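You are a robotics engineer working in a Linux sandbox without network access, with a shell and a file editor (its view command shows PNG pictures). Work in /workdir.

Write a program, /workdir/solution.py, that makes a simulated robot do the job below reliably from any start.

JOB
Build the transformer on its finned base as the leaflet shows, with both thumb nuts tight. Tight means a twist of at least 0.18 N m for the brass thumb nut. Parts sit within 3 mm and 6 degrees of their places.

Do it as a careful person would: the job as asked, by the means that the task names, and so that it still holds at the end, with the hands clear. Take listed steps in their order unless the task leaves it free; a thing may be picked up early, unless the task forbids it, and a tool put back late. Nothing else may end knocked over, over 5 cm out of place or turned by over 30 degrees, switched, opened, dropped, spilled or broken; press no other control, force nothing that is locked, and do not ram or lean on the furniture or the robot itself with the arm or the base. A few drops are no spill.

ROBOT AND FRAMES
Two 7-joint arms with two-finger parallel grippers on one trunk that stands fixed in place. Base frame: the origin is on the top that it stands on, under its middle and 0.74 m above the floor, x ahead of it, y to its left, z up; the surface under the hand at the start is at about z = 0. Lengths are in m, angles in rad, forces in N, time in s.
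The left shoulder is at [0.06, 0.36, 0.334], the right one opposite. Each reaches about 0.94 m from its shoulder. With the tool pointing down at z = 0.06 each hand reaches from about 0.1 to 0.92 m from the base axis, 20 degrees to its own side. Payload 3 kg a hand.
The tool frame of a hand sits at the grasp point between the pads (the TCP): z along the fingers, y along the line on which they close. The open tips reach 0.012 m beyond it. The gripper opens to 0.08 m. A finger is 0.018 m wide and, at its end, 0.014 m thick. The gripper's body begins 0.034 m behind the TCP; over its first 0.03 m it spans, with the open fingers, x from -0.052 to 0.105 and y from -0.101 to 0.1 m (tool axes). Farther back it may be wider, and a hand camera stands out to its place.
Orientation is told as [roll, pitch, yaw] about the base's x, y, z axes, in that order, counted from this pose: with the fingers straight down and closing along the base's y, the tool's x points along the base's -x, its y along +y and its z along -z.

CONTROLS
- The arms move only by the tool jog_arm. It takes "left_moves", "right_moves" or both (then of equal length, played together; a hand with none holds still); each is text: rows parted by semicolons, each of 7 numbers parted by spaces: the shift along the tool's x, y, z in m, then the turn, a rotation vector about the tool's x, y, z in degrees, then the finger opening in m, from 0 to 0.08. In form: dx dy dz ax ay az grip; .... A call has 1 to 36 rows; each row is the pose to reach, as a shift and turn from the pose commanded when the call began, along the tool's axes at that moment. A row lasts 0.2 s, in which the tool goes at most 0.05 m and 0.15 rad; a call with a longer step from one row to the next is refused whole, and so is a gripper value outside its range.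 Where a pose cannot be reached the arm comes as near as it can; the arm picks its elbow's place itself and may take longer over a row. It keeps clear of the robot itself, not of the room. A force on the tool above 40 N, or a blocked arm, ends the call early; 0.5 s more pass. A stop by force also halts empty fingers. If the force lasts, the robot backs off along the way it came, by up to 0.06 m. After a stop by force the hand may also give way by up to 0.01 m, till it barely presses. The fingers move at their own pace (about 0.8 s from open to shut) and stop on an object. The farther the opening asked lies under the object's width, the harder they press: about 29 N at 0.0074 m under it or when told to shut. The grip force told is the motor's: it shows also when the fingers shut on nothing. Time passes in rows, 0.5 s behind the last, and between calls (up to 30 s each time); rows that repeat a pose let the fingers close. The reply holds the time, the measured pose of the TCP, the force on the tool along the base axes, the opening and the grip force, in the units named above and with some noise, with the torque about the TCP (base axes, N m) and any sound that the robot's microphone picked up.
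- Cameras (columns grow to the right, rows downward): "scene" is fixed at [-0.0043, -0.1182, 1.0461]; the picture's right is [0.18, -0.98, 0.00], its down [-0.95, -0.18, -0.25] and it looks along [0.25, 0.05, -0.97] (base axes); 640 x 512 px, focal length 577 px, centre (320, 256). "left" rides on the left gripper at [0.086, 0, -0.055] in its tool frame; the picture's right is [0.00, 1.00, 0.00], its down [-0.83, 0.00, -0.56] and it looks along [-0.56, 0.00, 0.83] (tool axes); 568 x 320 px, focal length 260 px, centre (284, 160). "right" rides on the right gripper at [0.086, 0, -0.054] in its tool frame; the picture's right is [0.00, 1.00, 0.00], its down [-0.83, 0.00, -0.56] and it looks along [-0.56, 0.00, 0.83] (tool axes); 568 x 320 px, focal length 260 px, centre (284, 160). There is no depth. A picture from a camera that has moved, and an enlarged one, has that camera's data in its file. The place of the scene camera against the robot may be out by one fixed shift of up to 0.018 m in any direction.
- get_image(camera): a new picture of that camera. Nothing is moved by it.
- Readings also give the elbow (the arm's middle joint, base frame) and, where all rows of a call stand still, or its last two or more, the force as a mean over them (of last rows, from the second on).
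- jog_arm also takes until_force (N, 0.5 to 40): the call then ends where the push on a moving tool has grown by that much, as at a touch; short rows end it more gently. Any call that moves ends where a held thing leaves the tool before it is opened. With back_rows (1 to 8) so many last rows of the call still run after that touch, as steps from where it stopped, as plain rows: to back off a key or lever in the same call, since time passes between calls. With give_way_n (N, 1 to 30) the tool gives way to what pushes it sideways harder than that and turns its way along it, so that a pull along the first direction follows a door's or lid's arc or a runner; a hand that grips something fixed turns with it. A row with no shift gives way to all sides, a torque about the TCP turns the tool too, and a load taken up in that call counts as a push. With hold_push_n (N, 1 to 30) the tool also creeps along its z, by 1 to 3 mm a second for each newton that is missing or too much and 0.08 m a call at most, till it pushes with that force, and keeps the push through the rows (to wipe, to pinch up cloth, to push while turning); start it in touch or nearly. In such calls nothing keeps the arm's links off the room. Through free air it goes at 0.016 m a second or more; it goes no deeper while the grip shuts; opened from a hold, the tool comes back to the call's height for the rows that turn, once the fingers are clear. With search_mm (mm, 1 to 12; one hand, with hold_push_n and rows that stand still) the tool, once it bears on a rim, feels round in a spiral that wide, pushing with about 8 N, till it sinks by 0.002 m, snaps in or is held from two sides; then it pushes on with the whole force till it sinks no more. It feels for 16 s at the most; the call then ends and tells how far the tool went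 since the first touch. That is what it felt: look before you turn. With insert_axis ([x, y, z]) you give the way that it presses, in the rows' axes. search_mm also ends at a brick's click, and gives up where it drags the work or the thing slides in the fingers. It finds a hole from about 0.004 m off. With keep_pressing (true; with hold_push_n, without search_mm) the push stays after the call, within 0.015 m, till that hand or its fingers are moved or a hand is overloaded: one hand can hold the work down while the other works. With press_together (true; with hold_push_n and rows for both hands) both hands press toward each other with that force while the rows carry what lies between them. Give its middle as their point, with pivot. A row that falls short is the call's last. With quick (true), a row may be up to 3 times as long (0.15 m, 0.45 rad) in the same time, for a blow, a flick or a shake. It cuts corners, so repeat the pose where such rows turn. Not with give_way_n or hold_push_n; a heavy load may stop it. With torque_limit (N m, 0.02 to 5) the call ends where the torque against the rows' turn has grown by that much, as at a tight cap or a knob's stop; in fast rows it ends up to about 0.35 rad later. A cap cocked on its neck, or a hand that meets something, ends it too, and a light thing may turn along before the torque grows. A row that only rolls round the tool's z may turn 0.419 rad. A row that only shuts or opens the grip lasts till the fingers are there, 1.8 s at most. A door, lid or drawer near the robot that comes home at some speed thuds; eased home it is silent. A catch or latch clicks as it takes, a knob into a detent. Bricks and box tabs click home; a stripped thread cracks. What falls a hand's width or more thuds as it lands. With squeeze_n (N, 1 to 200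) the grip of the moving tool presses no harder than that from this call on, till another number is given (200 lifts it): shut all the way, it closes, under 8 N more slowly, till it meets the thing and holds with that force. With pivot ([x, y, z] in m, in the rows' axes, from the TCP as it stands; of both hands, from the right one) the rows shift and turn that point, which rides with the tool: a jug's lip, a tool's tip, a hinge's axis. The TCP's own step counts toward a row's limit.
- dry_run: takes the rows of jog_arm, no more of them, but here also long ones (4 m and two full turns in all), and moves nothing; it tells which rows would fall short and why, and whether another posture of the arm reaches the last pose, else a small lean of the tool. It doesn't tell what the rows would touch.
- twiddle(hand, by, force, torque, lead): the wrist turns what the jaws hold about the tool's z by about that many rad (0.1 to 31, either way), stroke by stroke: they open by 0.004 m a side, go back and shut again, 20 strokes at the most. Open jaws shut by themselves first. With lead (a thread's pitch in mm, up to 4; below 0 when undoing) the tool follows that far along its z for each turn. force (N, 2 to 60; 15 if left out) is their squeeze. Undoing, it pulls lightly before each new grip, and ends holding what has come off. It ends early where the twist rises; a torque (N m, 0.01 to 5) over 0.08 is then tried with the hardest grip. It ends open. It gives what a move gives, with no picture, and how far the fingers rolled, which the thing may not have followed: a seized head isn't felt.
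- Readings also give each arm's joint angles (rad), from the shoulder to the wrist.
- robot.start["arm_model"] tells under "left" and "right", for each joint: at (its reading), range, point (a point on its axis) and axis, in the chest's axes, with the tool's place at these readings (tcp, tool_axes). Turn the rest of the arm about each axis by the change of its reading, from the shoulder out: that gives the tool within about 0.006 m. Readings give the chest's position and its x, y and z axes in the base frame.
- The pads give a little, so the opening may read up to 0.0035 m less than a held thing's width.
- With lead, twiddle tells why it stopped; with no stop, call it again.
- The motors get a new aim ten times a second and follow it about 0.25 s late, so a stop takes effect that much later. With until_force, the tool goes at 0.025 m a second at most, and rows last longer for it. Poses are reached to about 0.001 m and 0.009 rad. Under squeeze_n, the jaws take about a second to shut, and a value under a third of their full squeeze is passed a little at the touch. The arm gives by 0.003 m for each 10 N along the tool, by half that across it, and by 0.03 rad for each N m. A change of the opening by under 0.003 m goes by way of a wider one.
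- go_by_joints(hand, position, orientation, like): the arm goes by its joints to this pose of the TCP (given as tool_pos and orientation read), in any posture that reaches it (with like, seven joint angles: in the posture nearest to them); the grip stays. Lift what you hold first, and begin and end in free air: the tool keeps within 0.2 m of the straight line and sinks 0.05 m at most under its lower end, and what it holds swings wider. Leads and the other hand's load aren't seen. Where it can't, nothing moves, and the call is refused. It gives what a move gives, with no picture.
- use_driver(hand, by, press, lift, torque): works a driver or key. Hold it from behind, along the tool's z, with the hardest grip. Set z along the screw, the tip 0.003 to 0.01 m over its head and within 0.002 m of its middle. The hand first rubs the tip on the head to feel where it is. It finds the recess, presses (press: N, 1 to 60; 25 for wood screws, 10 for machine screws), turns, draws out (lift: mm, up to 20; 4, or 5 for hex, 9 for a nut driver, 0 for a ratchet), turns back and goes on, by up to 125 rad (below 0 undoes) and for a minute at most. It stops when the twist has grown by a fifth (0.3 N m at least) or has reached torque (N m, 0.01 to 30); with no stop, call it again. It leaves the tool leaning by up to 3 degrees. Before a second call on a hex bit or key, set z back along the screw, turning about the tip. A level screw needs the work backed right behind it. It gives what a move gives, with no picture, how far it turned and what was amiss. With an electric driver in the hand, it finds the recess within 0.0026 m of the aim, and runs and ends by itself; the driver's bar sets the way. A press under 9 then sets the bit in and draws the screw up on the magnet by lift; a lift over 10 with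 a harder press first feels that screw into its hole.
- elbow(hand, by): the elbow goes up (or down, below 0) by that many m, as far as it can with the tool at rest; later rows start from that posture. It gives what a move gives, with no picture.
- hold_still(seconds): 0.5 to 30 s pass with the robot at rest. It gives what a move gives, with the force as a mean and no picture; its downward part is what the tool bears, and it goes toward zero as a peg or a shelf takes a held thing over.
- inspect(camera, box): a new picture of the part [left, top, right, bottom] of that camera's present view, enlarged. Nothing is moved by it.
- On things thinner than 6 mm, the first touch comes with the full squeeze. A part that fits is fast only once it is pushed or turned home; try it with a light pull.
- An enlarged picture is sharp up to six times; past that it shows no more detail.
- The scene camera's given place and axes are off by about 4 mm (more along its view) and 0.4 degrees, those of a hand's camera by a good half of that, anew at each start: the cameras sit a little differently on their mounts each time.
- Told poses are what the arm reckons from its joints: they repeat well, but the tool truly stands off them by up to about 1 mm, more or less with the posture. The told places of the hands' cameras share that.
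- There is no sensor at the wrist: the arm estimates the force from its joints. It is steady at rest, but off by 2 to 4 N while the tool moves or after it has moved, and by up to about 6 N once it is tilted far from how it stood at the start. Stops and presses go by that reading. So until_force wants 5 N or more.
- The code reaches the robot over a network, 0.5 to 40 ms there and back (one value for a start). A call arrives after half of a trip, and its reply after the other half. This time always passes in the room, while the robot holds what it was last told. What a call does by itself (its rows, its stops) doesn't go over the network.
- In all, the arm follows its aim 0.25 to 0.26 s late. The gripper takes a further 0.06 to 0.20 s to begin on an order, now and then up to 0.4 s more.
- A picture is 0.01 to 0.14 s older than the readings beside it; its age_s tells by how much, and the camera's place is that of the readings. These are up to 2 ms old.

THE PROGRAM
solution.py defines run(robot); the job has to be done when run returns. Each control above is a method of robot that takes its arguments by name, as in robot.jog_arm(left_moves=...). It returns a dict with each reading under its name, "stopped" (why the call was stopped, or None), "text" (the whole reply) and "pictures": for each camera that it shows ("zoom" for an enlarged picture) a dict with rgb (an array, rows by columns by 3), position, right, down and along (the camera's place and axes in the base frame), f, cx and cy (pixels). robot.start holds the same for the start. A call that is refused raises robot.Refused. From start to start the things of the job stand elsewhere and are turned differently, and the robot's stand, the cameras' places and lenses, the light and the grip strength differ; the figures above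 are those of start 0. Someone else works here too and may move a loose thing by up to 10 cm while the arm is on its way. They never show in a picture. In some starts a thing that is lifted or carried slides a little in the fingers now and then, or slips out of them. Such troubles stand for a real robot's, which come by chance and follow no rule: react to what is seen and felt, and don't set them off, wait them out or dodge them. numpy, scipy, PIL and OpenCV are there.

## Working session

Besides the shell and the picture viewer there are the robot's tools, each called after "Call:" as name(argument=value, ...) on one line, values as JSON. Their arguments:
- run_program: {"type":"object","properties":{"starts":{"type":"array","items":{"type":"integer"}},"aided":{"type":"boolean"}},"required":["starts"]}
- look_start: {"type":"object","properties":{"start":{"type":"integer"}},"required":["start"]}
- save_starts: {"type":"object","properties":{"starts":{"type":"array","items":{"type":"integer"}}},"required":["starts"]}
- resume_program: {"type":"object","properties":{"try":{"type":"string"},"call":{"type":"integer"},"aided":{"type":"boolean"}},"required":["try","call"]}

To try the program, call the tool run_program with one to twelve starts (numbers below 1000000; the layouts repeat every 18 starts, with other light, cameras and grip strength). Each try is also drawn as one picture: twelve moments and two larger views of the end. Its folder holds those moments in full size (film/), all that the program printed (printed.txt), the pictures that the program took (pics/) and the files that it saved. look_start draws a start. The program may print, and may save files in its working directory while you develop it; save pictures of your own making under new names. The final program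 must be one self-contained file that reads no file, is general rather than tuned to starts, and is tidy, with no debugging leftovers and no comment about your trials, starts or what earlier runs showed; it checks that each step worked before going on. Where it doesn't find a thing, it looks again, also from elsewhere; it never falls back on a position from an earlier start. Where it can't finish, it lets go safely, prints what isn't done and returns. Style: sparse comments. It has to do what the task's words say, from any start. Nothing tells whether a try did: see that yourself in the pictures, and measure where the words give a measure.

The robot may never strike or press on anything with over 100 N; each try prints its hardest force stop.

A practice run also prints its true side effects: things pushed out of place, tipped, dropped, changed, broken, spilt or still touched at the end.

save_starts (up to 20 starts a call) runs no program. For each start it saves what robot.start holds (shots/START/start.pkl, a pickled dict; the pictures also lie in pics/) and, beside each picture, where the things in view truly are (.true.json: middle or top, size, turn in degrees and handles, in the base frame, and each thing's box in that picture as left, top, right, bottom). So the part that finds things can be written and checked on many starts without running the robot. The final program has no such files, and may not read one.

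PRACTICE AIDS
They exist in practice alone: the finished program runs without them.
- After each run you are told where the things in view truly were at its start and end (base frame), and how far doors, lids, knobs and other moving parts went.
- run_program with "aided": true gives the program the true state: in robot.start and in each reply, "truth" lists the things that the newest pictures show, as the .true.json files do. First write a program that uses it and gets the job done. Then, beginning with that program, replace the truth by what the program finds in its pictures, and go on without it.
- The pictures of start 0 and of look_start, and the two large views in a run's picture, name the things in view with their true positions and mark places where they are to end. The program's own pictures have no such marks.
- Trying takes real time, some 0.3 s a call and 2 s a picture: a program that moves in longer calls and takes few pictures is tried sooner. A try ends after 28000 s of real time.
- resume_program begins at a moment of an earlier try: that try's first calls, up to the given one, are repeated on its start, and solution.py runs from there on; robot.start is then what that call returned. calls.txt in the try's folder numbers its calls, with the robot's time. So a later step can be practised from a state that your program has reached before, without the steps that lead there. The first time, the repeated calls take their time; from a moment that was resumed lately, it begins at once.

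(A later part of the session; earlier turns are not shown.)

```bash
cd /workdir && cat src/b_vis.py src/d_find.py
```

```text
# ---------------------------------------------------------------- the parts

PLATE_TOP, FRAME_TOP, STUD_X, STUD_TOP, STUD_RADIUS = 0.026, 0.0327, 0.047, 0.109, 0.0028
CORE_HEIGHT, YOKE = 0.0325, 0.0099
NUT_HEIGHT, NUT_RADIUS, THREAD_MM = 0.016, 0.013, 1.0
EYE, OVER, ON_SIDE, ON_END = np.eye(4), spin(x=PI), spin(x=PI / 2), spin(y=PI / 2)
SIGNS = np.array([(x, y, z) for x in (-1, 1) for y in (-1, 1) for z in (-1, 1)])


def ring(outer, inner, z0, z1):
    (a, b), (c, d) = outer, inner
    return [((-a, -b, z0), (a, -d, z1)), ((-a, d, z0), (a, b, z1)), ((-a, -d, z0), (-c, d, z1)), ((c, -d, z0), (a, d, z1))]


class Shape:
    """A part as blocks, circles and rods, with its origin in the middle of its underside."""

    def __init__(self, blocks, hidden=(), circles=(), rods=(), chamfer=0.0, spacing=0.002,
                 name='', colour='any', rests=(), folds=2, reversible=False):
        self.name, self.colour, self.rods, self.round, self.reversible = name, colour, rods, folds > 2, reversible
        self.solids = [box(EYE, lo, hi) for lo, hi in list(blocks) + list(hidden)]
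        corners = np.array(list(blocks) + list(hidden)).reshape(-1, 3)
        low, high = corners.min(0), corners.max(0)
        self.middle, self.size = (low + high) / 2, high - low
        self.corners = self.middle + SIGNS * self.size / 2
        centred = shift(*-self.middle)
        self.rests = [shift(z=np.abs(R[2, :3]) @ self.size / 2) @ R @ centred for R in (EYE, *rests)]
        self.symmetries = [inv(centred) @ spin(z=2 * PI * k / folds) @ R @ centred
                           for R in (EYE, OVER)[:1 + reversible] for k in range(folds)]
        rows = [self._block_edges(np.array(lo), np.array(hi), chamfer, spacing) for lo, hi in blocks]
        for x, z, radius, outward, face in circles:
            a = np.linspace(0, 2 * PI, int(max(20, 2 * PI * radius / spacing * 1.5)), endpoint=False)
            out = np.c_[np.cos(a), np.sin(a), 0 * a]
            rows.append(np.c_[out * radius + [x, 0, z], np.cross(UP, out), out * outward, out * 0 + UP * face, 0 * a])
        self.edges = np.vstack(rows)

    def _block_edges(self, lo, hi, chamfer, spacing):
        rows = []
        for along, i, j in ((0, 1, 2), (1, 0, 2), (2, 0, 1)):
            count = int((hi[along] - lo[along]) / spacing)
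            for si, sj in ((-1, -1), (-1, 1), (1, -1), (1, 1)):
                p = np.tile(np.where([si * (k == i) + sj * (k == j) > 0 for k in range(3)], hi, lo), (count, 1))
                p[:, along] = np.linspace(lo[along], hi[along], 2 * count + 1)[1::2]
                t, n1, n2 = np.eye(3)[along], si * np.eye(3)[i], sj * np.eye(3)[j]
                free = np.ones(count, bool)
                for side in (n1 - n2, n2 - n1):
                    free &= box_distance(p + 2e-4 * side, self.solids) > 0
                rows.append(np.c_[p, np.tile(np.r_[t, n1, n2, chamfer * (along != 2 and (self.reversible or (sj > 0 and hi[2] > self.size[2] - 1e-6)))], (count, 1))][free])
        return np.vstack(rows)

    def outline(self, eye):
        """Points, directions and vagueness of the edges that face an eye given in the part's own frame."""
        p, t, n1, n2, chamfer = np.split(self.edges, [3, 6, 9, 12], axis=1)
        a, b = dot(eye - p, n1)[:, None], dot(eye - p, n2)[:, None]
        both = (a > 0) & (b > 0)
        p = p - chamfer * np.where(both, (n1 + n2) / 2, np.where((a > 0) == (a + b > 0), n1, n2))
        facing = ((a > 0) | (b > 0))[:, 0]
        points, directions, vague = [p[facing]], [t[facing]], (.7 * chamfer * both)[facing, 0]
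        for x, radius, z0, z1 in self.rods:
            offset = (eye - [x, 0, 0]) * [1, 1, 0]
            k = min(radius / max(np.linalg.norm(offset), 1e-6), 1.0)
            z = np.arange(z0, z1, .002)[:, None] * UP
            for side in (-1, 1):
                points.append(z + [x, 0, 0] + radius * (k * unit(offset) + side * np.sqrt(1 - k * k) * np.cross(UP, unit(offset))))
                directions.append(z * 0 + UP)
        points = np.vstack(points)
        return points, np.vstack(directions), np.pad(vague, (0, len(points) - len(vague)))

    def boxes(self, T):
        return [(T @ S, half) for S, half in self.solids]

    def hull(self, T):
        return T @ shift(*self.middle), self.size / 2

    def balls(self, T):
        counts = np.ceil(self.size / .018).astype(int)
        steps = self.size / counts
        centres = self.middle - self.size / 2 + (np.array(list(np.ndindex(*counts))) + .5) * steps
        return np.c_[apply(T, centres), np.full(len(centres), np.linalg.norm(steps) / 2.4)]


def coil_shape(colour, height):
    flange, hole, thick = (.0215, .026), (.0103, .014), .0012
    return Shape(ring(flange, hole, height - thick, height) + ring(flange, hole, 0, thick),
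                 ring((.0205, .025), hole, thick, height - thick),
                 name=colour + ' coil', colour=colour, rests=(ON_SIDE, ON_END), reversible=True)


CORE = Shape([((-.03257, -.0135, 0), (.03257, .0135, YOKE))]
             + [((x0, -.0135, YOKE), (x1, .0135, CORE_HEIGHT)) for x0, x1 in ((-.03257, -.0225), (-.0098, .0098), (.0225, .03257))],
             chamfer=.001, name='core', colour='grey', rests=(OVER, ON_SIDE, ON_END))
YELLOW, BLUE = coil_shape('yellow', .017), coil_shape('blue', .027)
BAR = Shape([((-.059, -.01, 0), (.059, .01, .01))], chamfer=.0008, name='clamp bar', colour='red', rests=(ON_SIDE,), reversible=True,
            circles=[(s * STUD_X, z, .0035, -1, face) for s in (-1, 1) for z, face in ((0, -1), (.01, 1))])
NUT = Shape([], [((-.009, -.009, .0055), (.009, .009, NUT_HEIGHT)), ((-.013, -.004, .0055), (.013, .004, .0145)),
                 ((-.004, -.013, .0055), (.004, .013, .0145)), ((-.005, -.005, 0), (.005, .005, .0055))],
            circles=[(0, NUT_HEIGHT, .0118, 0, 1), (0, NUT_HEIGHT, .0032, 0, 1),
                     (0, .0055, .0118, 0, -1), (0, 0, .007, 0, -1), (0, 0, .0032, 0, -1)],
            rods=[(0, NUT_RADIUS, .007, .015)], spacing=.0015, name='nut', colour='brass', rests=(OVER, ON_SIDE), folds=12)
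BASE = Shape([((-.069, -.044, PLATE_TOP - 1e-4), (.069, .044, PLATE_TOP))] + ring((.036, .017), (.0329, .0139), PLATE_TOP, FRAME_TOP),
             [((-.069, -.044, 0), (.069, .044, PLATE_TOP - 1e-4))]
             + [((s * STUD_X - .0019, -.0019, PLATE_TOP), (s * STUD_X + .0019, .0019, STUD_TOP)) for s in (-1, 1)],
             rods=[(s * STUD_X, STUD_RADIUS, .036, .092) for s in (-1, 1)], spacing=.003, name='base')
BASE.edges = np.vstack([
    BASE.edges[np.abs(BASE.edges[:, 0]).clip(.04) + np.abs(BASE.edges[:, 1]).clip(.02) > .0601],
    [e for lo, hi, z, s in (((-.036, -.017), (.036, .017), FRAME_TOP, 1), ((-.036, -.017), (.036, .017), PLATE_TOP, 1),
                            ((-.0329, -.0139), (.0329, .0139), PLATE_TOP, -1))
     for e in Shape([((*lo, z - 1e-4), (*hi, z))]).edges if e[11] > 0]])


# ---------------------------------------------------------------- vision

def finger_boxes(T, opening):
    half = opening / 2
    spans = (((-.0105, half - .001, -.01), (.0105, half + .0155, .0135)), ((-.012, half + .002, -.04), (.012, half + .028, -.006)))
    return [box(T @ spin(z=a), lo, hi) for a in (0, PI) for lo, hi in spans]


def blocked(points, eye, boxes):
    hit = np.zeros(len(points), bool)
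    for T, half in boxes:
        p = (points - T[:3, 3]) @ T[:3, :3]
        d = (eye - T[:3, 3]) @ T[:3, :3] - p
        d[np.abs(d) < 1e-12] = 1e-12
        half = np.maximum(half - 1.5e-4, 0)
        a, b = (-half - p) / d, (half - p) / d
        enter, leave = np.minimum(a, b).max(1), np.maximum(a, b).min(1)
        hit |= (leave > np.maximum(enter, .0015 / np.linalg.norm(d, axis=1))) & (enter < 1)
    return hit


class View:
    """A picture with the pose of the tool that carries its camera (or of a fixed camera) and that camera's mount."""

    def __init__(self, picture, holder, mount=EYE, screens=()):
        self.rgb = picture['rgb']
        self.image = cv2.GaussianBlur(self.rgb.astype(np.float32), (0, 0), .7)
        self.light = cv2.GaussianBlur(255 * (self.rgb.astype(np.float32) / 255) ** 2.2, (0, 0), .7)
        self.f, self.centre = picture['f'], np.array([picture['cx'], picture['cy']]) - .5
        self.holder, self.camera, self.screens = holder, holder @ mount, list(screens)
        self.limit = np.array(self.rgb.shape[1::-1]) - 1

    @property
    def eye(self):
        return self.camera[:3, 3]

    def project(self, points, camera=None):
        camera = self.camera if camera is None else camera
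        q = (points - camera[:3, 3]) @ camera[:3, :3]
        return self.centre + self.f * q[..., :2] / np.maximum(q[..., 2:], 1e-3)

    def inside(self, uv, border=2):
        return ((uv > border) & (uv < self.limit - border)).all(-1)

    def ground(self, uv, z):
        """Where the rays through pixels meet the level z."""
        q = (np.asarray(uv) - self.centre) / self.f
        rays = np.concatenate([q, np.ones_like(q[..., :1])], -1) @ self.camera[:3, :3].T
        return self.eye + rays * (z - self.eye[2]) / np.minimum(rays[..., 2:], -1e-3)

    def pixels_per_m(self, point):
        return self.f / max((point - self.eye) @ self.camera[:3, 2], .02)

    def edges(self, shape, T, screens=()):
        """The part's edge points that this view shows: own coordinates, pixels, normals and vagueness."""
        p, t, vague = shape.outline(apply(inv(T), self.eye))
        world = apply(T, p)
        uv = self.project(world)
        along = self.project(apply(T, p + 1e-4 * t)) - uv
        keep = self.inside(uv) & (np.linalg.norm(along, axis=1) > 2.5e-5 * self.pixels_per_m(T[:3, 3]))
        keep[keep] = ~blocked(world[keep], self.eye, shape.boxes(T) + list(screens) + self.screens)
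        along = unit(along[keep])
        return p[keep], uv[keep], np.c_[-along[:, 1], along[:, 0]], vague[keep]

    def find_edges(self, uv, normals, reach):
        """Offsets along the normals to the likeliest edge within reach (pixels), and its strength."""
        most = np.max(reach)
        step = max(.5, most / 14)
        image = self.light if step <= .7 else cv2.GaussianBlur(self.light, (0, 0), step * .8)
        s = np.arange(-np.ceil(most / step) - 2, np.ceil(most / step) + 2.5) * step
        profile = 0
        for k in (-3, 0, 3):
            g = (uv + k * step * normals[:, ::-1] * [1, -1])[:, None] + s[:, None] * normals[:, None]
            profile = profile + cv2.remap(image, g.astype(np.float32), None, cv2.INTER_LINEAR, borderMode=cv2.BORDER_REPLICATE) / 3
        slope = np.linalg.norm(profile[:, 2:] - profile[:, :-2], axis=2)
        slope *= (100 / (profile.mean((1, 2))[:, None] + 4)) ** .7
        middle, s = slope[:, 1:-1], s[2:-2]
        peak = (middle >= slope[:, :-2]) & (middle > slope[:, 2:])
        far = np.abs(s) / np.reshape(reach, (-1, 1))
        merit = peak * (far < 1.1) * (np.minimum(middle, 22) + .08 * middle) * np.exp(-far ** 2)
        i, k = np.arange(len(uv)), merit.argmax(1)
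        a, b, c = slope[i, k], slope[i, k + 1], slope[i, k + 2]
        return s[k] + step * np.clip(.5 * (a - c) / np.minimum(a - 2 * b + c, -1e-6), -1, 1), b * (merit.max(1) > 0)


def nudge(T, d, centre=np.zeros(3)):
    """The pose shifted by d[:3] and turned by d[3:] about a point, all in its own axes."""
    R = turn(d[3:6])
    return T @ pose(R, d[:3] + centre - R @ centre)


def fit(views, shape, T, spread, screens=(), reach=.003, mount_spread=None, prior=None):
    """Fits a part's pose, and optionally the camera's mount, to the edges in some views.

    spread holds how far the pose may be from the prior, along and about the part's own axes.
    Returns the pose, the share of the edge points that the pictures bear out, and the mount's change.
    """
    prior = T if prior is None else prior
    change = inv(prior) @ T
    x = np.r_[apply(change, shape.middle) - shape.middle, rotvec(change), np.zeros(6)]
    spread = np.r_[spread, [] if mount_spread is None else mount_spread]
    free = len(spread)
    cameras = [v.camera for v in views]
    share = 0.0
    for scale in (1, .7, .5, .35, .25, .18, .12, .1, .1):
        data, agree = [], []
        for view, camera in zip(views, cameras):
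            view.camera = nudge(camera, x[6:])
            p, uv, normals, vague = view.edges(shape, nudge(prior, x, shape.middle), screens)
            if len(p) < 12:
                continue
            density = view.pixels_per_m(T[:3, 3])
            span = max(2.0, max(scale * reach, .0004) * density)
            offset, strength = view.find_edges(uv, normals, span + vague * density)
            weight = np.clip((strength - 3) / 12, 0, 1) * min(1, 60 / len(p))
            data.append((view, camera, p, uv + offset[:, None] * normals, normals, weight, max(.35, span / 5) + 2 * vague * density))
            agree.append((strength > 4.5) & (np.abs(offset) < max(.9, .0003 * density) + vague * density))
        if not data:
            break
        share = np.concatenate(agree).mean()

        def misses(y):
            P = nudge(prior, y, shape.middle)
            return np.concatenate([dot(v.project(apply(P, p), nudge(c, y[6:])) - uv, n) / s for v, c, p, uv, n, _, s in data])

        weight = np.concatenate([d[5] for d in data])
        r = misses(x)
        J = np.array([misses(x + 1e-6 * e) - r for e in np.eye(12)[:free]]).T / 1e-6
        step = np.zeros(free)
        for _ in range(6):
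            w = weight / (1 + (r + J @ step) ** 2)
            step = -np.linalg.solve(J.T @ (w[:, None] * J) + np.diag(spread ** -2.0), J.T @ (w * r) + x[:free] / spread ** 2)
        x[:free] += step
    for view, camera in zip(views, cameras):
        view.camera = camera
    return nudge(prior, x, shape.middle), share, nudge(EYE, x[6:])


# ---------------------------------------------------------------- finding things on the table

LEAFLET_WIDTH, LEAFLET_DEPTH, LEAFLET_HEIGHT, LEAFLET_SLOPE = 0.42, 0.193, 0.265, PI / 3


def leaflet_boxes(T):
    """The leaflet's frame has its origin in the middle of its front foot, and x pointing under it."""
    half, length = LEAFLET_WIDTH / 2, LEAFLET_HEIGHT / np.sin(LEAFLET_SLOPE)
    return [box(T @ spin(y=-LEAFLET_SLOPE), (0, -half, -.004), (length, half, 0)),
            box(T, (0, -half, 0), (LEAFLET_DEPTH, half, .003)),
            box(T, (.14, -half, 0), (LEAFLET_DEPTH, half, .24)), box(T, (.07, -half, 0), (.14, half, .12))]


def draw(mask, view, boxes, origin=0.0, scale=1.0):
    for T, half in boxes:
        uv = (view.project(apply(T, SIGNS * half)) - origin) * scale
        cv2.fillConvexPoly(mask, cv2.convexHull(np.clip(uv * 16, -1e6, 1e6).astype(np.int32)), 1, shift=4)
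    return mask


def hidden_mask(view, boxes, balls):
    mask = draw(np.zeros(view.rgb.shape[:2], np.uint8), view, view.screens + list(boxes))
    for centre, radius in zip(*balls):
        if (centre - view.eye) @ view.camera[:3, 2] > radius + .02:
            across = unit(np.cross(centre - view.eye, view.camera[:3, 0]))
            a = np.linspace(0, 2 * PI, 16)[:, None]
            rim = centre + radius * (np.cos(a) * across + np.sin(a) * unit(np.cross(centre - view.eye, across)))
            cv2.fillConvexPoly(mask, cv2.convexHull(np.clip(view.project(rim), -1e5, 1e5).astype(np.int32)), 1)
    return cv2.dilate(mask, np.ones((5, 5))) > 0


def colour_masks(view):
    """Which pixels differ from the teal table, and in what way."""
    red, green, blue = np.log(view.image + 8).transpose(2, 0, 1)
    teal, cool = green - red, blue - green
    table = (teal > .25) & (cool < .1)
    level, cast, light = (np.median(c[table]) for c in (teal, cool, green)) if table.mean() > .1 else (.6, -.06, 5.0)
    masks = {'blue': cool > cast + .17, 'red': teal < -.5}
    masks['any'] = (teal < .42 * level) | masks['blue'] | (cool < cast - .25)
    masks['yellow'] = (cool < cast - .22) & ~masks['red']
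    plain = masks['any'] & (np.abs(cool - cast) < .17) & (teal > -.25)
    masks['grey'] = plain & (green < light + .1)
    masks['brass'] = masks['yellow'] | (plain & (green > light + .2))
    return masks


def find_leaflet(views):
    """Looks for a straight front foot of the leaflet's width, with table before it and beside it."""
    along = np.linspace(-1, 1, 22)[:, None] * [0, LEAFLET_WIDTH / 2 - .003, 0]
    slope = np.array([np.cos(LEAFLET_SLOPE), 0, np.sin(LEAFLET_SLOPE)])
    beside = [(0, s * (LEAFLET_WIDTH / 2 + d), 0) for s in (-1, 1) for d in (.005, .012, .025)]
    points = np.vstack([along + .007 * slope, along + .03 * slope, along - [.005, 0, 0], along - [.02, 0, 0], beside])
    sign = np.r_[np.ones(44), -np.ones(50)]
    best, score = np.array([.5, .05, 0]), 0
    for span, step in (((.2, .42, .6), (.012, .03, .06)), ((.02, .04, .08), (.004, .008, .016)), ((.005, .01, .02), (.001, .002, .005))):
        grid = np.stack(np.meshgrid(*(b + np.arange(-s, s + d / 2, d) for b, s, d in zip(best, span, step))), -1).reshape(-1, 3)
        c, s = np.cos(grid[:, 2:]), np.sin(grid[:, 2:])
        world = np.stack([grid[:, :1] + c * points[:, 0] - s * points[:, 1], grid[:, 1:2] + s * points[:, 0] + c * points[:, 1],
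                          0 * c + points[:, 2]], -1)
        votes = 0
        for view in views:
            paint = np.where(view.hidden, 0, 2 * view.colours['any'] - 1).astype(np.float32)
            votes = votes + cv2.remap(paint, view.project(world).astype(np.float32), None, cv2.INTER_LINEAR)
        scores = (np.tanh(votes) * sign).mean(1)
        best, score = grid[scores >= scores.max() - .002].mean(0), scores.max()
    return flat(*best) if score > .7 else None


def spots(view, shape, explained):
    """Where blobs of the part's colour and of about its size lie on the table."""
    mask = (view.colours[shape.colour] & ~view.hidden & ~explained).astype(np.uint8)
    _, _, stats, centres = cv2.connectedComponentsWithStats(cv2.morphologyEx(mask, cv2.MORPH_OPEN, np.ones((2, 2))))
    found = []
    for area, centre in zip(stats[1:, 4], centres[1:]):
        point = view.ground(centre, min(shape.size[2], .03))
        ratio = area / view.pixels_per_m(point) ** 2 / (shape.size[0] * shape.size[1])
        if .2 < ratio < 5 and -.15 < point[0] < .75 and abs(point[1]) < .7:
            found.append((abs(np.log(ratio)), point))
    return [point for _, point in sorted(found, key=lambda f: f[0])]


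def lying(T, height=.001):
    """How far a part that lies on the table may be from a guess, in its own axes."""
    upright = np.abs(T[2, :3]) > .7
    return np.r_[np.where(upright, height, .01), np.where(upright, .15, .003)]


def level(shape, T):
    """The pose with its most upright axis set quite upright."""
    axis = T[:3, np.argmax(np.abs(T[2, :3]))]
    return nudge(T, np.r_[0, 0, 0, np.cross(axis * np.sign(axis[2]), UP) @ T[:3, :3]], shape.middle)


def silhouettes(view, shape, rest, spot):
    """The poses near a spot whose outlines best cover the part's colour, with how well they do."""
    paint = np.where(view.colours[shape.colour], 1, np.where(view.colours['any'], .2, -1)) * ~view.hidden
    extent = np.linalg.norm(shape.size)
    scale = min(1.5, 44 / (extent * view.pixels_per_m(spot)))
    origin = view.project(spot)
    paint = cv2.GaussianBlur(paint.astype(np.float32), (0, 0), .4 / scale)
    window = cv2.warpAffine(paint, np.c_[np.eye(2) * scale, 56 - origin * scale], (113, 113))
    found = []
    for yaw in [0] if shape.round and abs(rest[2, 2]) > .7 else np.arange(0, 2 * PI, PI / 24):
        mask = draw(np.zeros((81, 81), np.uint8), view, shape.boxes(flat(*spot[:2], yaw) @ rest), origin - 40 / scale, scale)
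        _, cover, _, corner = cv2.minMaxLoc(cv2.matchTemplate(window, mask.astype(np.float32), cv2.TM_CCORR))
        x, y, _ = view.ground(origin + (np.array(corner) - 16) / scale, spot[2])
        found.append((cover, cover / max(mask.sum(), 1), flat(x, y, yaw) @ rest))
    return sorted(found, key=lambda f: -f[0])


def same_pose(shape, A, B, distance, angle):
    if np.linalg.norm(apply(A, shape.middle) - apply(B, shape.middle)) > distance:
        return False
    if shape.round:
        return A[:3, 2] @ B[:3, 2] > np.cos(angle)
    return min(np.linalg.norm(rotvec(inv(A) @ B @ S)) for S in shape.symmetries) < angle


def recognise(view, shape, spot, screens=()):
    """The pose in which the part best explains the picture round a spot, or None."""
    best, most = None, 0
    guesses = [silhouettes(view, shape, rest, spot) for rest in shape.rests]
    widest = max(g[0][0] for g in guesses)
    for ranked in guesses:
        tried = []
        for cover, filled, T in ranked[:12]:
            if cover < .8 * widest or filled < .4 or len(tried) > 1 or any(same_pose(shape, T, other, .01, .5) for other in tried):
                continue
            tried.append(T)
            T, share, _ = fit([view], shape, T, lying(T), screens, reach=.004)
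            merit = len(view.edges(shape, T, screens)[0]) ** .5 * (share - .45) * cover
            if merit > most and share > .6:
                best, most = T, merit
    return best
```

```bash
cd /workdir && cat src/e_cell.py
```

```text
# ---------------------------------------------------------------- what is known of the work place

STOCK = {BASE: 1, YELLOW: 1, BLUE: 1, BAR: 1, CORE: 2, NUT: 2}
# side, the camera's x, y and z, the tool's yaw and pitch
STATIONS = [('left', .25, .2, .48, 0, .25), ('left', .27, .2, .48, 0, .7), ('right', .27, -.2, .48, 0, .7),
            ('right', .27, -.22, .48, 0, .25), ('right', .22, -.05, .42, .6, .9), ('right', .3, -.5, .45, -.5, .75),
            ('right', .45, -.4, .45, .4, .35), ('left', .22, .08, .42, -.6, .9), ('left', .3, .5, .45, .5, .75),
            ('left', .45, .5, .45, -.4, .35), ('left', .35, 0, .45, -1.2, .6)]


class Thing:
    def __init__(self, shape, T):
        self.shape, self.T = shape, T

    @property
    def middle(self):
        return apply(self.T, self.shape.middle)

    @property
    def corners(self):
        return apply(self.T, self.shape.corners)


def camera_pose(point, distance, yaw, pitch):
    """The tool's pose that has its camera look at a point from a distance."""
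    T = tool_pose((0, 0, 0), yaw, pitch)
    return shift(*(point - apply(T, CAMERA_AT + distance * CAMERA_AXES[:, 2]))) @ T


def hand_gap(T, opening, boxes):
    balls = hand_balls(opening)
    return (box_distance(apply(T, balls[:, :3]), boxes) - balls[:, 3]).min()


class Cell:
    def __init__(self, robot):
        self.robot = robot
        self.lens = {side: (*picture['rgb'].shape[1::-1], picture['f']) for side, picture in robot.start['pictures'].items()}
        self.arms = [Arm(self, side) for side in ('left', 'right')]
        self.leaflet, self.things, self.built = None, [], []

    def known(self, shape):
        return [thing for thing in self.things if thing.shape is shape]

    def missing(self, shape):
        others = self.built + [arm.load for arm in self.arms if arm.load]
        return STOCK[shape] - sum(thing.shape is shape for thing in self.things + others)

    @property
    def base(self):
        return self.known(BASE)[0]

    def standing(self, without=None):
        stack = [Thing(part.shape, base.T @ part.T) for base in self.known(BASE) for part in self.built if part is not without]
        return [thing for thing in self.things if thing is not without] + stack

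    def furniture(self):
        if self.leaflet is None:
            return [box(EYE, (.33, -.35, 0), (1, .55, LEAFLET_HEIGHT)), box(EYE, (.68, -2, 0), (2, 2, 2))]
        rear = max(apply(self.leaflet, (LEAFLET_DEPTH, s * LEAFLET_WIDTH / 2, 0))[0] for s in (-1, 1))
        return leaflet_boxes(self.leaflet) + [box(EYE, (max(.66, rear), -2, 0), (2, 2, 2))]

    def obstacles(self, without=None):
        return self.furniture() + [b for thing in self.standing(without)
                                   for b in (BASE.boxes(thing.T) if thing.shape is BASE else [thing.shape.hull(thing.T)])]

    def screens(self, without=None):
        return POST + [b for thing in self.standing(without) for b in thing.shape.boxes(thing.T)]

    # ---- looking

    def look(self, arm, points=None):
        view = arm.view(points)
        view.load = [] if arm.load is None else arm.load.shape.boxes(view.holder @ arm.in_hand)
        boxes = POST[:2] + view.load + ([] if self.leaflet is None else leaflet_boxes(self.leaflet))
        boxes += [box(shift(*a.kin.shoulder[:2]), (-.15, -.098, 0), (.05, .098, .02)) for a in self.arms]
        balls = [a.kin.balls(a.q, NOTHING if a is arm else a.carried()) for a in self.arms]
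        view.hidden = hidden_mask(view, boxes, (np.vstack([c[0] for c, _ in balls]), np.concatenate([r for _, r in balls])))
        view.colours = colour_masks(view)
        return view

    def observe(self, arm, view=None):
        """Forgets things that are no longer where they were, and looks for those that are missing."""
        view = self.look(arm) if view is None else view
        for thing in list(self.things):
            own = thing.shape.boxes(thing.T)[:1 if thing.shape is BASE else None]
            shown = (draw(np.zeros(view.hidden.shape, np.uint8), view, own) > 0) & ~view.hidden
            area = np.prod(np.sort(thing.shape.size)[:2]) * view.pixels_per_m(thing.middle) ** 2
            if view.inside(view.project(thing.middle)) and shown.sum() > .3 * area and view.colours['any'][shown].mean() < .45:
                self.things.remove(thing)
        for shape in STOCK:
            for spot in spots(view, shape, self.explained(view))[:4] if self.missing(shape) > 0 else []:
                if self.missing(shape) > 0:
                    close = self.look(arm, spot + SIGNS * (.015 + shape.size.max() / 2))
                    close.hidden |= self.explained(close)
                    T = recognise(close, shape, spot, self.screens() + close.load)
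                    if T is not None and box_distance(apply(T, shape.middle), self.obstacles() + POST) > .003:
                        self.things.append(Thing(shape, T))

    def explained(self, view):
        boxes = [(T, half + .002) for thing in self.standing() for T, half in thing.shape.boxes(thing.T)]
        return draw(np.zeros(view.hidden.shape, np.uint8), view, boxes) > 0

    def survey(self, wanted=tuple(STOCK)):
        views = []
        stations = STATIONS + STATIONS[:4]
        busy = [arm.side for arm in self.arms if np.abs(arm.q - PARK).max() > .3]
        if self.leaflet is not None and len(busy) == 1:
            stations = sorted(STATIONS[:4], key=lambda s: s[0] != busy[0]) + stations[4:]
        for side, x, y, z, yaw, pitch in stations:
            if self.leaflet is not None and not any(self.missing(shape) > 0 for shape in wanted):
                return
            arm = next(arm for arm in self.arms if arm.side == side)
            T = camera_pose(np.array([x, y, z]), 0, yaw, pitch)
            if arm.posture([T]) is None:
                continue
            arm.go([T])
            if self.leaflet is None:
                views.append(self.look(arm))
                self.leaflet = find_leaflet(views)
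            if self.leaflet is not None:
                self.observe(arm)

    def refit(self, arm, thing, view=None, reach=.004):
        """Measures a known thing anew; one that has gone is forgotten and looked for."""
        view = self.look(arm, thing.corners) if view is None else view
        screens = self.screens(thing) + view.load if thing.shape is not BASE else self.stack_screens() + view.load
        T, share, _ = fit([view], thing.shape, thing.T, lying(thing.T), screens, reach)
        if share < .5:
            self.things.remove(thing)
            self.observe(arm)
            raise Trouble(f'the {thing.shape.name} is not where it was')
        thing.T = level(thing.shape, T)

    def stack_screens(self):
        return [b for part in self.built for b in part.shape.boxes(self.base.T @ part.T)]

    def calibrate(self, arm):
        """Finds how the hand's camera sits on its mount, from several views of the base."""
        views, base = [], self.base
        heading = np.arctan2(*(base.middle - arm.kin.shoulder)[1::-1])
        for yaw, pitch, aside in ((-1.6, 0, .05), (-.8, .5, -.07), (0, 0, 0), (.8, .5, .07), (1.6, 0, -.05)):
            for spare in (0, -.3, .3, -.6, .6):
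                T = camera_pose(apply(base.T, (0, 0, PLATE_TOP)), .24, heading / 2 + yaw + spare, pitch) @ shift(y=aside)
                if hand_gap(T, OPEN, self.obstacles()) > .025 and arm.posture([T]) is not None:
                    arm.go([T])
                    views.append(self.look(arm, base.corners + SIGNS * .015))
                    break
        screens = self.stack_screens()
        T = recognise(views[-1], BASE, apply(base.T, (0, 0, PLATE_TOP)), screens) if len(views) > 2 else None
        mount = arm.mount
        for reach in (.01, .003) if T is not None else ():
            T, share, change = fit(views, BASE, T, lying(T), screens, reach, mount_spread=[.003] * 3 + [.006] * 3)
            mount = mount @ change
            for view in views:
                view.camera = view.holder @ mount
        if T is None or share < .6:
            self.things.remove(base)
            raise Trouble('the base was not made out')
        arm.mount, arm.calibrated, base.T = mount, True, level(BASE, T)
```

```bash
cd /workdir && cat src/f_job.py; cat my/dev.py my/p1.py mk.sh ov.sh
```

```text
# ---------------------------------------------------------------- the job

class Step:
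    """A part, its seat on the base, the height at which it first meets its guide, and the grasp that suits the seat."""

    def __init__(self, name, shape, bottom, entry, height, offset=0.0, pitch=0.0, x=0.0, rest=0):
        self.name, self.shape, self.bottom, self.entry = name, shape, bottom, entry
        self.seat = shift(x, 0, bottom) @ shape.rests[rest]
        self.seats = [self.seat @ S for S in shape.symmetries if S[2, 2] > 0]
        self.grasp = inv(self.seat) @ tool_pose((x - offset, 0, bottom + height), 0, pitch)
        self.high = STUD_TOP + .03 - bottom


COIL_SEAT, BAR_SEAT = PLATE_TOP + YOKE, PLATE_TOP + 2 * CORE_HEIGHT
STEPS = [Step('lower core', CORE, PLATE_TOP, .0067, .032, .002, -.21),
         Step('yellow coil', YELLOW, COIL_SEAT, .0226, .0145, .0135),
         Step('blue coil', BLUE, COIL_SEAT + .017, .0056, .023),
         Step('upper core', CORE, PLATE_TOP + CORE_HEIGHT, .0214, .028, rest=1),
         Step('clamp bar', BAR, BAR_SEAT, .018, .0135),
         Step('first nut', NUT, BAR_SEAT + .01, .008, .015, x=STUD_X),
         Step('second nut', NUT, BAR_SEAT + .01, .008, .015, x=-STUD_X)]
TWIST = 0.28


def span(shape, G):
    return np.abs(G[:3, 1]) @ shape.size if not (shape.round and abs(G[2, 1]) < .5) else shape.size[0]


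def back(T, distance):
    return T @ shift(z=-distance)


def between_pads(shape, in_hand, G):
    """Where a part comes to lie when the pads close on it: squared up and in the middle."""
    x, _, z = apply(in_hand, shape.middle)
    T = inv(G)
    return shift(*([x, 0, z] - apply(T, shape.middle))) @ T


class Grasp:
    """An arm, the tool's pose in a thing's frame, the opening, and how far behind it the approach begins."""

    def __init__(self, arm, G, opening, run_up, merit):
        self.arm, self.G, self.opening, self.run_up, self.merit = arm, G, opening, run_up, merit


class Builder:
    def __init__(self, robot):
        self.cell = Cell(robot)

    # ---- planning

    def try_grasp(self, arm, thing, G, boxes):
        T = thing.T @ G
        body = hand_balls(0)[:-12]
        if (apply(T, body[:, :3])[:, 2] - body[:, 3]).min() < .004:
            return None
        for spare in (.024, .012):
            opening = min(OPEN, span(thing.shape, G) + spare)
            gap = min(hand_gap(back(T, d), opening, boxes + POST) for d in (0, .015, .03, .05))
            if gap > .003:
                break
        else:
            return None
        for run_up in (.14, .1, .06):
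            if hand_gap(back(T, run_up), OPEN, boxes + POST) > .008:
                ease = arm.postures([T, back(T, run_up / 2), back(T, run_up)], boxes)[1]
                if len(ease):
                    return Grasp(arm, G, opening, run_up, ease.max() + min(gap, .015) * 40 + run_up * 3 + spare * 10)
        return None

    def seat_path(self, step, seat, in_hand):
        T = self.cell.base.T @ seat @ inv(in_hand)
        path = [shift(z=step.high) @ T, shift(z=step.high / 2) @ T, T]
        return path + [T @ spin(z=a) for a in (-.6, .6)] if step.shape.round else path

    def best_seat(self, arm, step, in_hand):
        """The best of the seat's equal turns for this arm, with its ease."""
        boxes = self.cell.furniture() + POST + [t.shape.hull(t.T) for t in self.cell.things if t.shape is not BASE]
        best = (None, 0)
        for seat in step.seats:
            path = self.seat_path(step, seat, in_hand)
            gap = min(hand_gap(T, .06, boxes) for T in path)
            ease = arm.postures(path, boxes)[1] if gap > .004 else []
            if len(ease) and ease.max() * min(gap / .02, 1) > best[1]:
                best = (seat, ease.max() * min(gap / .02, 1))
        return best

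    def direct_grasps(self, step, thing, boxes, seat_ease):
        for S in step.shape.symmetries:
            if (thing.T @ S)[2, :3] @ step.seat[2, :3] > .9:
                for arm, ease in seat_ease.items():
                    grasp = self.try_grasp(arm, thing, S @ step.grasp, boxes) if ease else None
                    if grasp:
                        grasp.merit += ease + .25 * (np.abs(arm.q - PARK).max() > .3)
                        yield grasp

    def other_grasps(self, thing):
        shape, boxes = thing.shape, self.cell.obstacles(thing)
        upright = np.argmax(np.abs(thing.T[2, :3]))
        flat_axis = thing.T[:3, (upright + 1) % 3]
        top = thing.middle[2] + shape.size[upright] / 2
        count = 12 if shape.round and upright == 2 else 4
        found = []
        for yaw in np.arctan2(flat_axis[1], flat_axis[0]) + np.arange(count) * 2 * PI / count:
            ahead = np.array([np.cos(yaw), np.sin(yaw), 0])
            length = 0 if shape.round else np.abs(ahead @ thing.T[:3, :3]) @ shape.size / 2 - .011
            for offset in (0, -length, length)[:3 if length > .005 else 1]:
                for pitch in (0, -.25, .3, .55, .78):
                    height = max(top - shape.size[upright] + .0015 + .012 * np.cos(pitch) + .009 * abs(np.sin(pitch)), top - .01)
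                    G = inv(thing.T) @ tool_pose(thing.middle * [1, 1, 0] + offset * ahead + height * UP, yaw, pitch)
                    for arm in self.cell.arms if span(shape, G) < .067 else []:
                        grasp = self.try_grasp(arm, thing, G, boxes)
                        if grasp:
                            grasp.merit -= abs(offset) * 12 + abs(pitch) * .5
                            found.append(grasp)
        return sorted(found, key=lambda g: -g.merit)

    def free_places(self, shape, rest, near, without):
        """Poses on open table, the roomiest and nearest first."""
        grid = np.array([(x, y, .01) for x in np.arange(.2, .53, .04) for y in np.arange(-.45, .46, .05)])
        feet = [box(shift(*arm.kin.shoulder[:2]), (-.1, -.1, 0), (.1, .1, .3)) for arm in self.cell.arms]
        room = box_distance(grid, self.cell.obstacles(without) + POST + feet) - np.linalg.norm(shape.size) / 2
        merit = np.minimum(room, .07) * 6 - np.linalg.norm(grid - near, axis=1) * .4 - np.linalg.norm(grid - [.34, 0, 0], axis=1) * .5
        return [flat(*grid[i, :2], yaw) @ rest for i in np.argsort(-merit)[:14] if room[i] > .015
                for yaw in np.arange(8) * PI / 4]

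    def plan(self, step):
        """A thing, a grasp, and either None (it can go straight to its seat) or a better place to lay it first."""
        cell = self.cell
        seat_ease = {arm: self.best_seat(arm, step, inv(step.grasp))[1] for arm in cell.arms}
        if not any(seat_ease.values()):
            raise Trouble('its seat is out of reach')

        def lies_right(thing):
            return max((thing.T @ S)[2, :3] @ step.seat[2, :3] for S in step.shape.symmetries) > .9

        things = [thing for thing in cell.known(step.shape) if lies_right(thing)]
        direct = [(grasp, thing) for thing in things for grasp in self.direct_grasps(step, thing, cell.obstacles(thing), seat_ease)]
        if direct:
            grasp, thing = max(direct, key=lambda d: d[0].merit)
            return thing, grasp, None
        for thing in things:
            boxes = cell.obstacles(thing)
            rest = shift(*-thing.middle[:2]) @ thing.T
            for grasp in self.other_grasps(thing)[:4]:
                options = []
                for place in self.free_places(step.shape, rest, thing.middle, thing):
                    laid = Thing(step.shape, place)
                    there = self.try_grasp(grasp.arm, laid, grasp.G, boxes)
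                    onward = max((g.merit for g in self.direct_grasps(step, laid, boxes, seat_ease)), default=0) if there else 0
                    if onward:
                        options.append((there.merit + onward, len(options), place))
                    if len(options) > 3:
                        break
                if options:
                    return thing, grasp, max(options)[2]
        raise Trouble('no way to take hold of it')

    # ---- handling

    def pick(self, thing, grasp):
        cell, arm, G = self.cell, grasp.arm, grasp.G
        arm.go([back(thing.T @ G, d) for d in (grasp.run_up, grasp.run_up / 2, 0)])
        arm.grip = grasp.opening
        view = cell.look(arm)
        cell.observe(arm, view)
        if thing not in cell.things:
            raise Trouble(f'the {thing.shape.name} has been moved')
        planned = thing.T
        cell.refit(arm, thing, reach=.008)
        if np.linalg.norm((thing.T - planned)[:3, 3]) > .012 or hand_gap(thing.T @ G, grasp.opening, cell.obstacles(thing)) < -.001:
            raise Trouble('the grasp has to be planned anew')
        arm.move(back(thing.T @ G, .035))
        cell.refit(arm, thing)
        arm.move(back(thing.T @ G, .018), .01)
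        arm.expect_free(arm.jog(thing.T @ G, .004, until_force=8))
        in_hand = inv(arm.T) @ thing.T
        arm.set_grip(0)
        if not -.005 < arm.width - span(thing.shape, G) < .002:
            raise Trouble(f'the {thing.shape.name} is not in the grip')
        cell.things.remove(thing)
        arm.load, arm.in_hand = thing, between_pads(thing.shape, in_hand, G)
        arm.move(shift(z=.006) @ back(arm.T, grasp.run_up - .006), .02)
        self.check_load(arm)

    def check_load(self, arm, view=None):
        """Measures how the held part sits between the pads."""
        shape = arm.load.shape
        if view is None:
            view = self.cell.look(arm, apply(arm.T @ arm.in_hand, shape.corners + SIGNS * .006))
        closing = np.abs(arm.in_hand[1, :3])
        spread = np.r_[np.full(3, .002), .008 + .08 * closing]
        if shape.round:
            spread[3:] = (.05, .05, .001)
        best = (None, 0)
        for slide, swing in ((0, 0), (.004, 0), (0, .15), (0, -.15), (.008, 0), (.004, .3), (.004, -.3)):
            guess = view.holder @ shift(z=slide) @ spin(y=swing) @ arm.in_hand
            T, share, _ = fit([view], shape, guess, spread, [(B, half + .001) for B, half in self.cell.screens()])
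            if share > best[1]:
                best = (T, share)
            if best[1] > .7:
                break
        if best[1] < .5:
            raise Trouble(f'the {shape.name} is not seen in the grip')
        arm.in_hand = inv(view.holder) @ best[0]

    def let_go(self, arm, spare=.014):
        arm.load = None
        arm.set_grip(arm.width + spare)

    def lay_down(self, arm, place):
        cell, thing = self.cell, arm.load
        T = place @ inv(arm.in_hand)
        arm.go([shift(z=.1) @ T, shift(z=.05) @ T, T])
        self.check_load(arm)
        T = place @ inv(arm.in_hand)
        arm.move(shift(z=.012) @ T)
        arm.jog(shift(z=-.004) @ T, .002, until_force=6)
        self.let_go(arm)
        thing.T = place
        cell.things.append(thing)
        arm.move(shift(z=.03) @ back(arm.T, .06))

    def sight(self, arm, seat):
        """How far the held part's corners are from their seat, by one picture that shows both."""
        cell, corners = self.cell, arm.load.shape.corners
        view = cell.look(arm, np.vstack([apply(cell.base.T, BASE.corners * [1, 1, 0] + PLATE_TOP * UP),
                                         apply(arm.T @ arm.in_hand, corners)]))
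        cell.refit(arm, cell.base, view)
        self.check_load(arm, view)
        return apply(view.holder @ arm.in_hand, corners) - apply(cell.base.T @ seat, corners)

    def line_up(self, arm, seat, height):
        for attempt in range(4):
            arm.move(shift(z=height + .0025 * (3 - attempt)) @ self.cell.base.T @ seat @ inv(arm.in_hand), .015)
            if np.abs(self.sight(arm, seat)[:, :2]).max() < .0009:
                break

    def insert(self, arm, step):
        cell = self.cell
        seat = self.best_seat(arm, step, arm.in_hand)[0]
        if seat is None:
            raise Trouble('the seat is out of reach with this grip')
        arm.go(self.seat_path(step, seat, arm.in_hand))
        cell.observe(arm)
        if not cell.known(BASE):
            raise Trouble('the base has been moved')
        cell.refit(arm, cell.base, reach=.006)
        self.check_load(arm)
        for attempt in range(3):
            self.line_up(arm, seat, step.entry + .003)
            target = cell.base.T @ seat @ inv(arm.in_hand)
            arm.jog(shift(z=step.entry - .006) @ target, .002, until_force=6)
            arm.press(12, 4 + int(step.entry / .003), give_way_n=2)
            left = self.sight(arm, seat)[:, 2]
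            _p('LEFT', left * 1e3, (arm.T[2, 3] - target[2, 3]) * 1e3)
            if left.max() < (.0015 if step.shape is not NUT else step.entry):
                return seat
            arm.jog(shift(z=step.entry + .008 - left.min()) @ arm.T, .004)
        raise Trouble('it does not go in')

    def verify(self, arm, step, seat):
        cell = self.cell
        part = Thing(step.shape, seat)
        cell.built.append(part)
        arm.move(shift(z=.05) @ arm.T, .02)
        view = cell.look(arm, cell.base.corners)
        cell.refit(arm, cell.base, view)
        T, share, _ = fit([view], step.shape, cell.base.T @ seat, [.003] * 3 + [.05] * 3, cell.screens(part))
        arm.move(shift(z=max(0, STUD_TOP + .05 - arm.T[2, 3])) @ arm.T)
        if share < .5 or not same_pose(step.shape, T, cell.base.T @ seat, .006, .06):
            raise Trouble('it does not sit in its place')

    def screw_on(self, arm):
        for _ in range(3):
            reply = arm.act('twiddle', hand=arm.side, by=31, force=15, torque=TWIST, lead=THREAD_MM)
            print(reply['text'])

    def carry_out(self, step):
        cell = self.cell
        for _ in range(4):
            cell.survey((BASE, step.shape))
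            if not cell.known(BASE) or not cell.known(step.shape):
                raise Trouble('it was not found')
            thing, grasp, place = self.plan(step)
            arm = grasp.arm
            if not arm.calibrated:
                cell.calibrate(arm)
                continue
            self.pick(thing, grasp)
            if place is not None:
                self.lay_down(arm, place)
                continue
            seat = self.insert(arm, step)
            if step.shape is NUT:
                return
            self.let_go(arm)
            self.verify(arm, step, seat)
            return

    def start(self):
        arms = self.cell.arms
        arms[0].act('jog_arm', **{arm.side + '_moves': arm.rows(shift(z=.1) @ arm.T, .03) for arm in arms})
        self.cell.survey()


# ======== development harness
import pickle as _pk, os as _os, time as _time, sys as _sys
np.set_printoptions(precision=2, suppress=True, linewidth=200)
_LOG = open('dev.txt', 'w'); _N = [0]; _CALLS = [0]; _NOW = [0]; _CELL = [None]
def _p(*a):
    print('[%d %.0fs]' % (_CALLS[0], _NOW[0]), *a, file=_LOG); _LOG.flush()
def _show(T): return '[%.1f %.1f %.1f|%.1f %.1f %.1f]' % (*T[:3, 3] * 1e3, *np.degrees(Rotation.from_matrix(T[:3, :3]).as_euler('xyz')))
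def _overlay(v, shape, T, screens, tag):
    im = v.rgb[:, :, ::-1].copy()
    p, uv, n, vg = v.edges(shape, T, screens)
    if len(p):
        vg = vg * v.pixels_per_m(T[:3, 3]); off, st = v.find_edges(uv, n, 3 + vg); off = np.maximum(abs(off) - vg, 0)
        for (a, b), o, s in zip(uv, off, st): cv2.circle(im, (int(a * 16), int(b * 16)), 12, (255, 0, 255) if abs(o) < 1 and s > 4.5 else (0, 0, 255), -1, cv2.LINE_AA, 4)
    cv2.putText(im, '%d %s' % (_N[0], tag), (4, 14), 0, .45, (0, 255, 255), 1)
    cv2.imwrite('ov_%03d.jpg' % _N[0], im, [1, 88])
_fit = fit; _FITS = open('fits.pkl', 'wb')
_view = Arm.view
def _view2(self, *a):
    v = _view(self, *a); v.call = _CALLS[0]; return v
Arm.view = _view2
_jog = Arm.jog
def _jog2(self, target, *a, **k):
    self._target = target
    return _jog(self, target, *a, **k)
Arm.jog = _jog2
def fit(views, shape, T, spread, screens=(), *a, **k):
    r = _fit(views, shape, T, spread, screens, *a, **k)
    who = _sys._getframe(1).f_code.co_name
    if who != 'recognise':
        _N[0] += 1
        _p('  fit#%d' % _N[0], who, shape.name, 'share %.2f' % r[1], 'n', len(views[-1].edges(shape, r[0], screens)[0]), 'd', _show(inv(T) @ r[0]), ('mount ' + _show(r[2])) if len(views) > 1 else '')
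        _overlay(views[-1], shape, r[0], screens, who + ' ' + shape.name)
        _pk.dump(dict(n=_N[0], who=who, shape=shape.name, T=T, spread=spread, screens=screens, a=a, k=k, r=r, views=[(cv2.imencode('.png', v.rgb)[1], v.f, v.centre, v.holder, v.camera, v.screens) for v in views]), _FITS); _FITS.flush()
    return r
_rec = recognise
def recognise(view, shape, spot, *a, **k):
    T = _rec(view, shape, spot, *a, **k); _N[0] += 1
    _p('  recognise#%d' % _N[0], shape.name, spot.round(3) * 1e3, None if T is None else _show(T))
    _overlay(view, shape, shift(z=9) if T is None else T, (), 'rec ' + shape.name)
    return T
_act = Arm.act
def _act2(self, control, **k):
    try: r = _act(self, control, **k)
    except Exception as e:
        _p(self.side, control, 'REFUSED', e); raise
    _NOW[0] = r['time']
    extra = {a: b for a, b in k.items() if not a.endswith('_moves') and a not in ('hand', 'position', 'orientation', 'like')}
    if control != 'go_by_joints' or r['stopped'] or np.abs(self.q - k['like']).max() > .2:
        _p(self.side, control, _sys._getframe(3).f_code.co_name + '<' + _sys._getframe(4).f_code.co_name, extra or '', 'p', (self.T[:3, 3] * 1e3).round(1), ('err ' + _show(shift(*-self._target[:3, 3]) @ self.T @ inv(pose(self._target[:3, :3])))) if control == 'jog_arm' and hasattr(self, '_target') else '', 'w %.1f' % (self.width * 1e3), 'F', self.force, (r['stopped'] or '')[:110], 'SHORT' if 'out of reach' in r['text'] else '')
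    if control not in ('jog_arm', 'go_by_joints') or (r['stopped'] and 'until_force' not in k) or 'ound' in r['text'].replace('round', ''): _p('TEXT', ' | '.join(l for l in r['text'].split('\n') if not l.startswith(('left_', 'right_', 'chest'))))
    return r
Arm.act = _act2
def _trace(cls, name, after=None):
    f = getattr(cls, name)
    def g(self, *a, **k):
        t = _time.process_time()
        _p('>>', name, *[getattr(x, 'name', getattr(x, 'side', '')) for x in a])
        try: r = f(self, *a, **k)
        except Trouble as e:
            _p('!!', name, e); raise
        if after: _p('<<', name, after(self, r, *a), 'cpu %.1f' % (_time.process_time() - t))
        return r
    setattr(cls, name, g)
_trace(Builder, 'plan', lambda s, r, *a: (r[1].arm.side, _show(r[0].T), 'tool', _show(r[0].T @ r[1].G @ pose(TOOL_DOWN)), r[1].run_up, round(r[1].merit, 2), None if r[2] is None else _show(r[2])))
_trace(Cell, 'calibrate', lambda s, r, arm: _show(inv(arm.nominal_mount) @ arm.mount) + ' base ' + _show(s.base.T))
for _n in ('pick', 'insert', 'lay_down', 'verify', 'screw_on', 'recover'):
    if hasattr(Builder, _n): _trace(Builder, _n)
_press = Arm.press
def _press2(self, *a, **k):
    self._target = self.T
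    return _press(self, *a, **k)
Arm.press = _press2
class _Counting:
    def __init__(self, robot): self._r = robot
    def __getattr__(self, n):
        v = getattr(self._r, n)
        if n in ('start', 'Refused'): return v
        def f(**k):
            _CALLS[0] += 1
            return v(**k)
        return f
def _save_state(b, name):
    c = b.cell
    ix = list(STOCK)
    _pk.dump(dict(call=_CALLS[0], leaflet=c.leaflet, things=[(ix.index(t.shape), t.T) for t in c.things], built=[(ix.index(t.shape), t.T) for t in c.built],
                  arms=[(a.mount, a.calibrated, a.grip, None if a.load is None else ix.index(a.load.shape), a.in_hand) for a in c.arms],
                  start={k: v for k, v in c.robot.start.items() if k != 'truth'}), open(name + '.pkl', 'wb'))
    _p('STATE', name, _CALLS[0])
def _load_state(robot, path):
    s = _pk.load(open(path, 'rb')); ix = list(STOCK)
    class R(_Counting):
        start = {**s['start'], **{k: v for k, v in robot.start.items() if k != 'pictures'}}
    b = Builder(R(robot)); c = b.cell; _CALLS[0] = s['call']
    c.leaflet = s['leaflet']; c.things = [Thing(ix[i], T) for i, T in s['things']]; c.built = [Thing(ix[i], T) for i, T in s['built']]
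    for a, (m, cal, g, l, ih) in zip(c.arms, s['arms']):
        a.mount, a.calibrated, a.grip, a.load, a.in_hand = m, cal, g, None if l is None else Thing(ix[l], EYE), ih
    return b

def run(robot):
    b = _load_state(robot, '/workdir/runs/015_start9/state0.pkl')
    for k, step in enumerate(STEPS[:6]):
        _save_state(b, 'state%d' % k)
        try: b.carry_out(step)
        except Trouble as e:
            print('trouble', step.name, e); return
    _save_state(b, 'state_end')
#!/bin/bash
cd /workdir; cat src/[a-z]_*.py "$@" > solution.py; python3 -m py_compile solution.py && python3 -c "import solution"; rm -rf dev.txt fits.pkl __pycache__
#!/bin/bash
# ov.sh run cols idx...
d=$(ls -d /workdir/runs/$1*|tail -1); c=$2; shift; shift
python3 /workdir/my/mont.py /workdir/my/a.png $c 640 $(for i in "$@"; do printf "$d/ov_%03d.jpg " $i; done)
```

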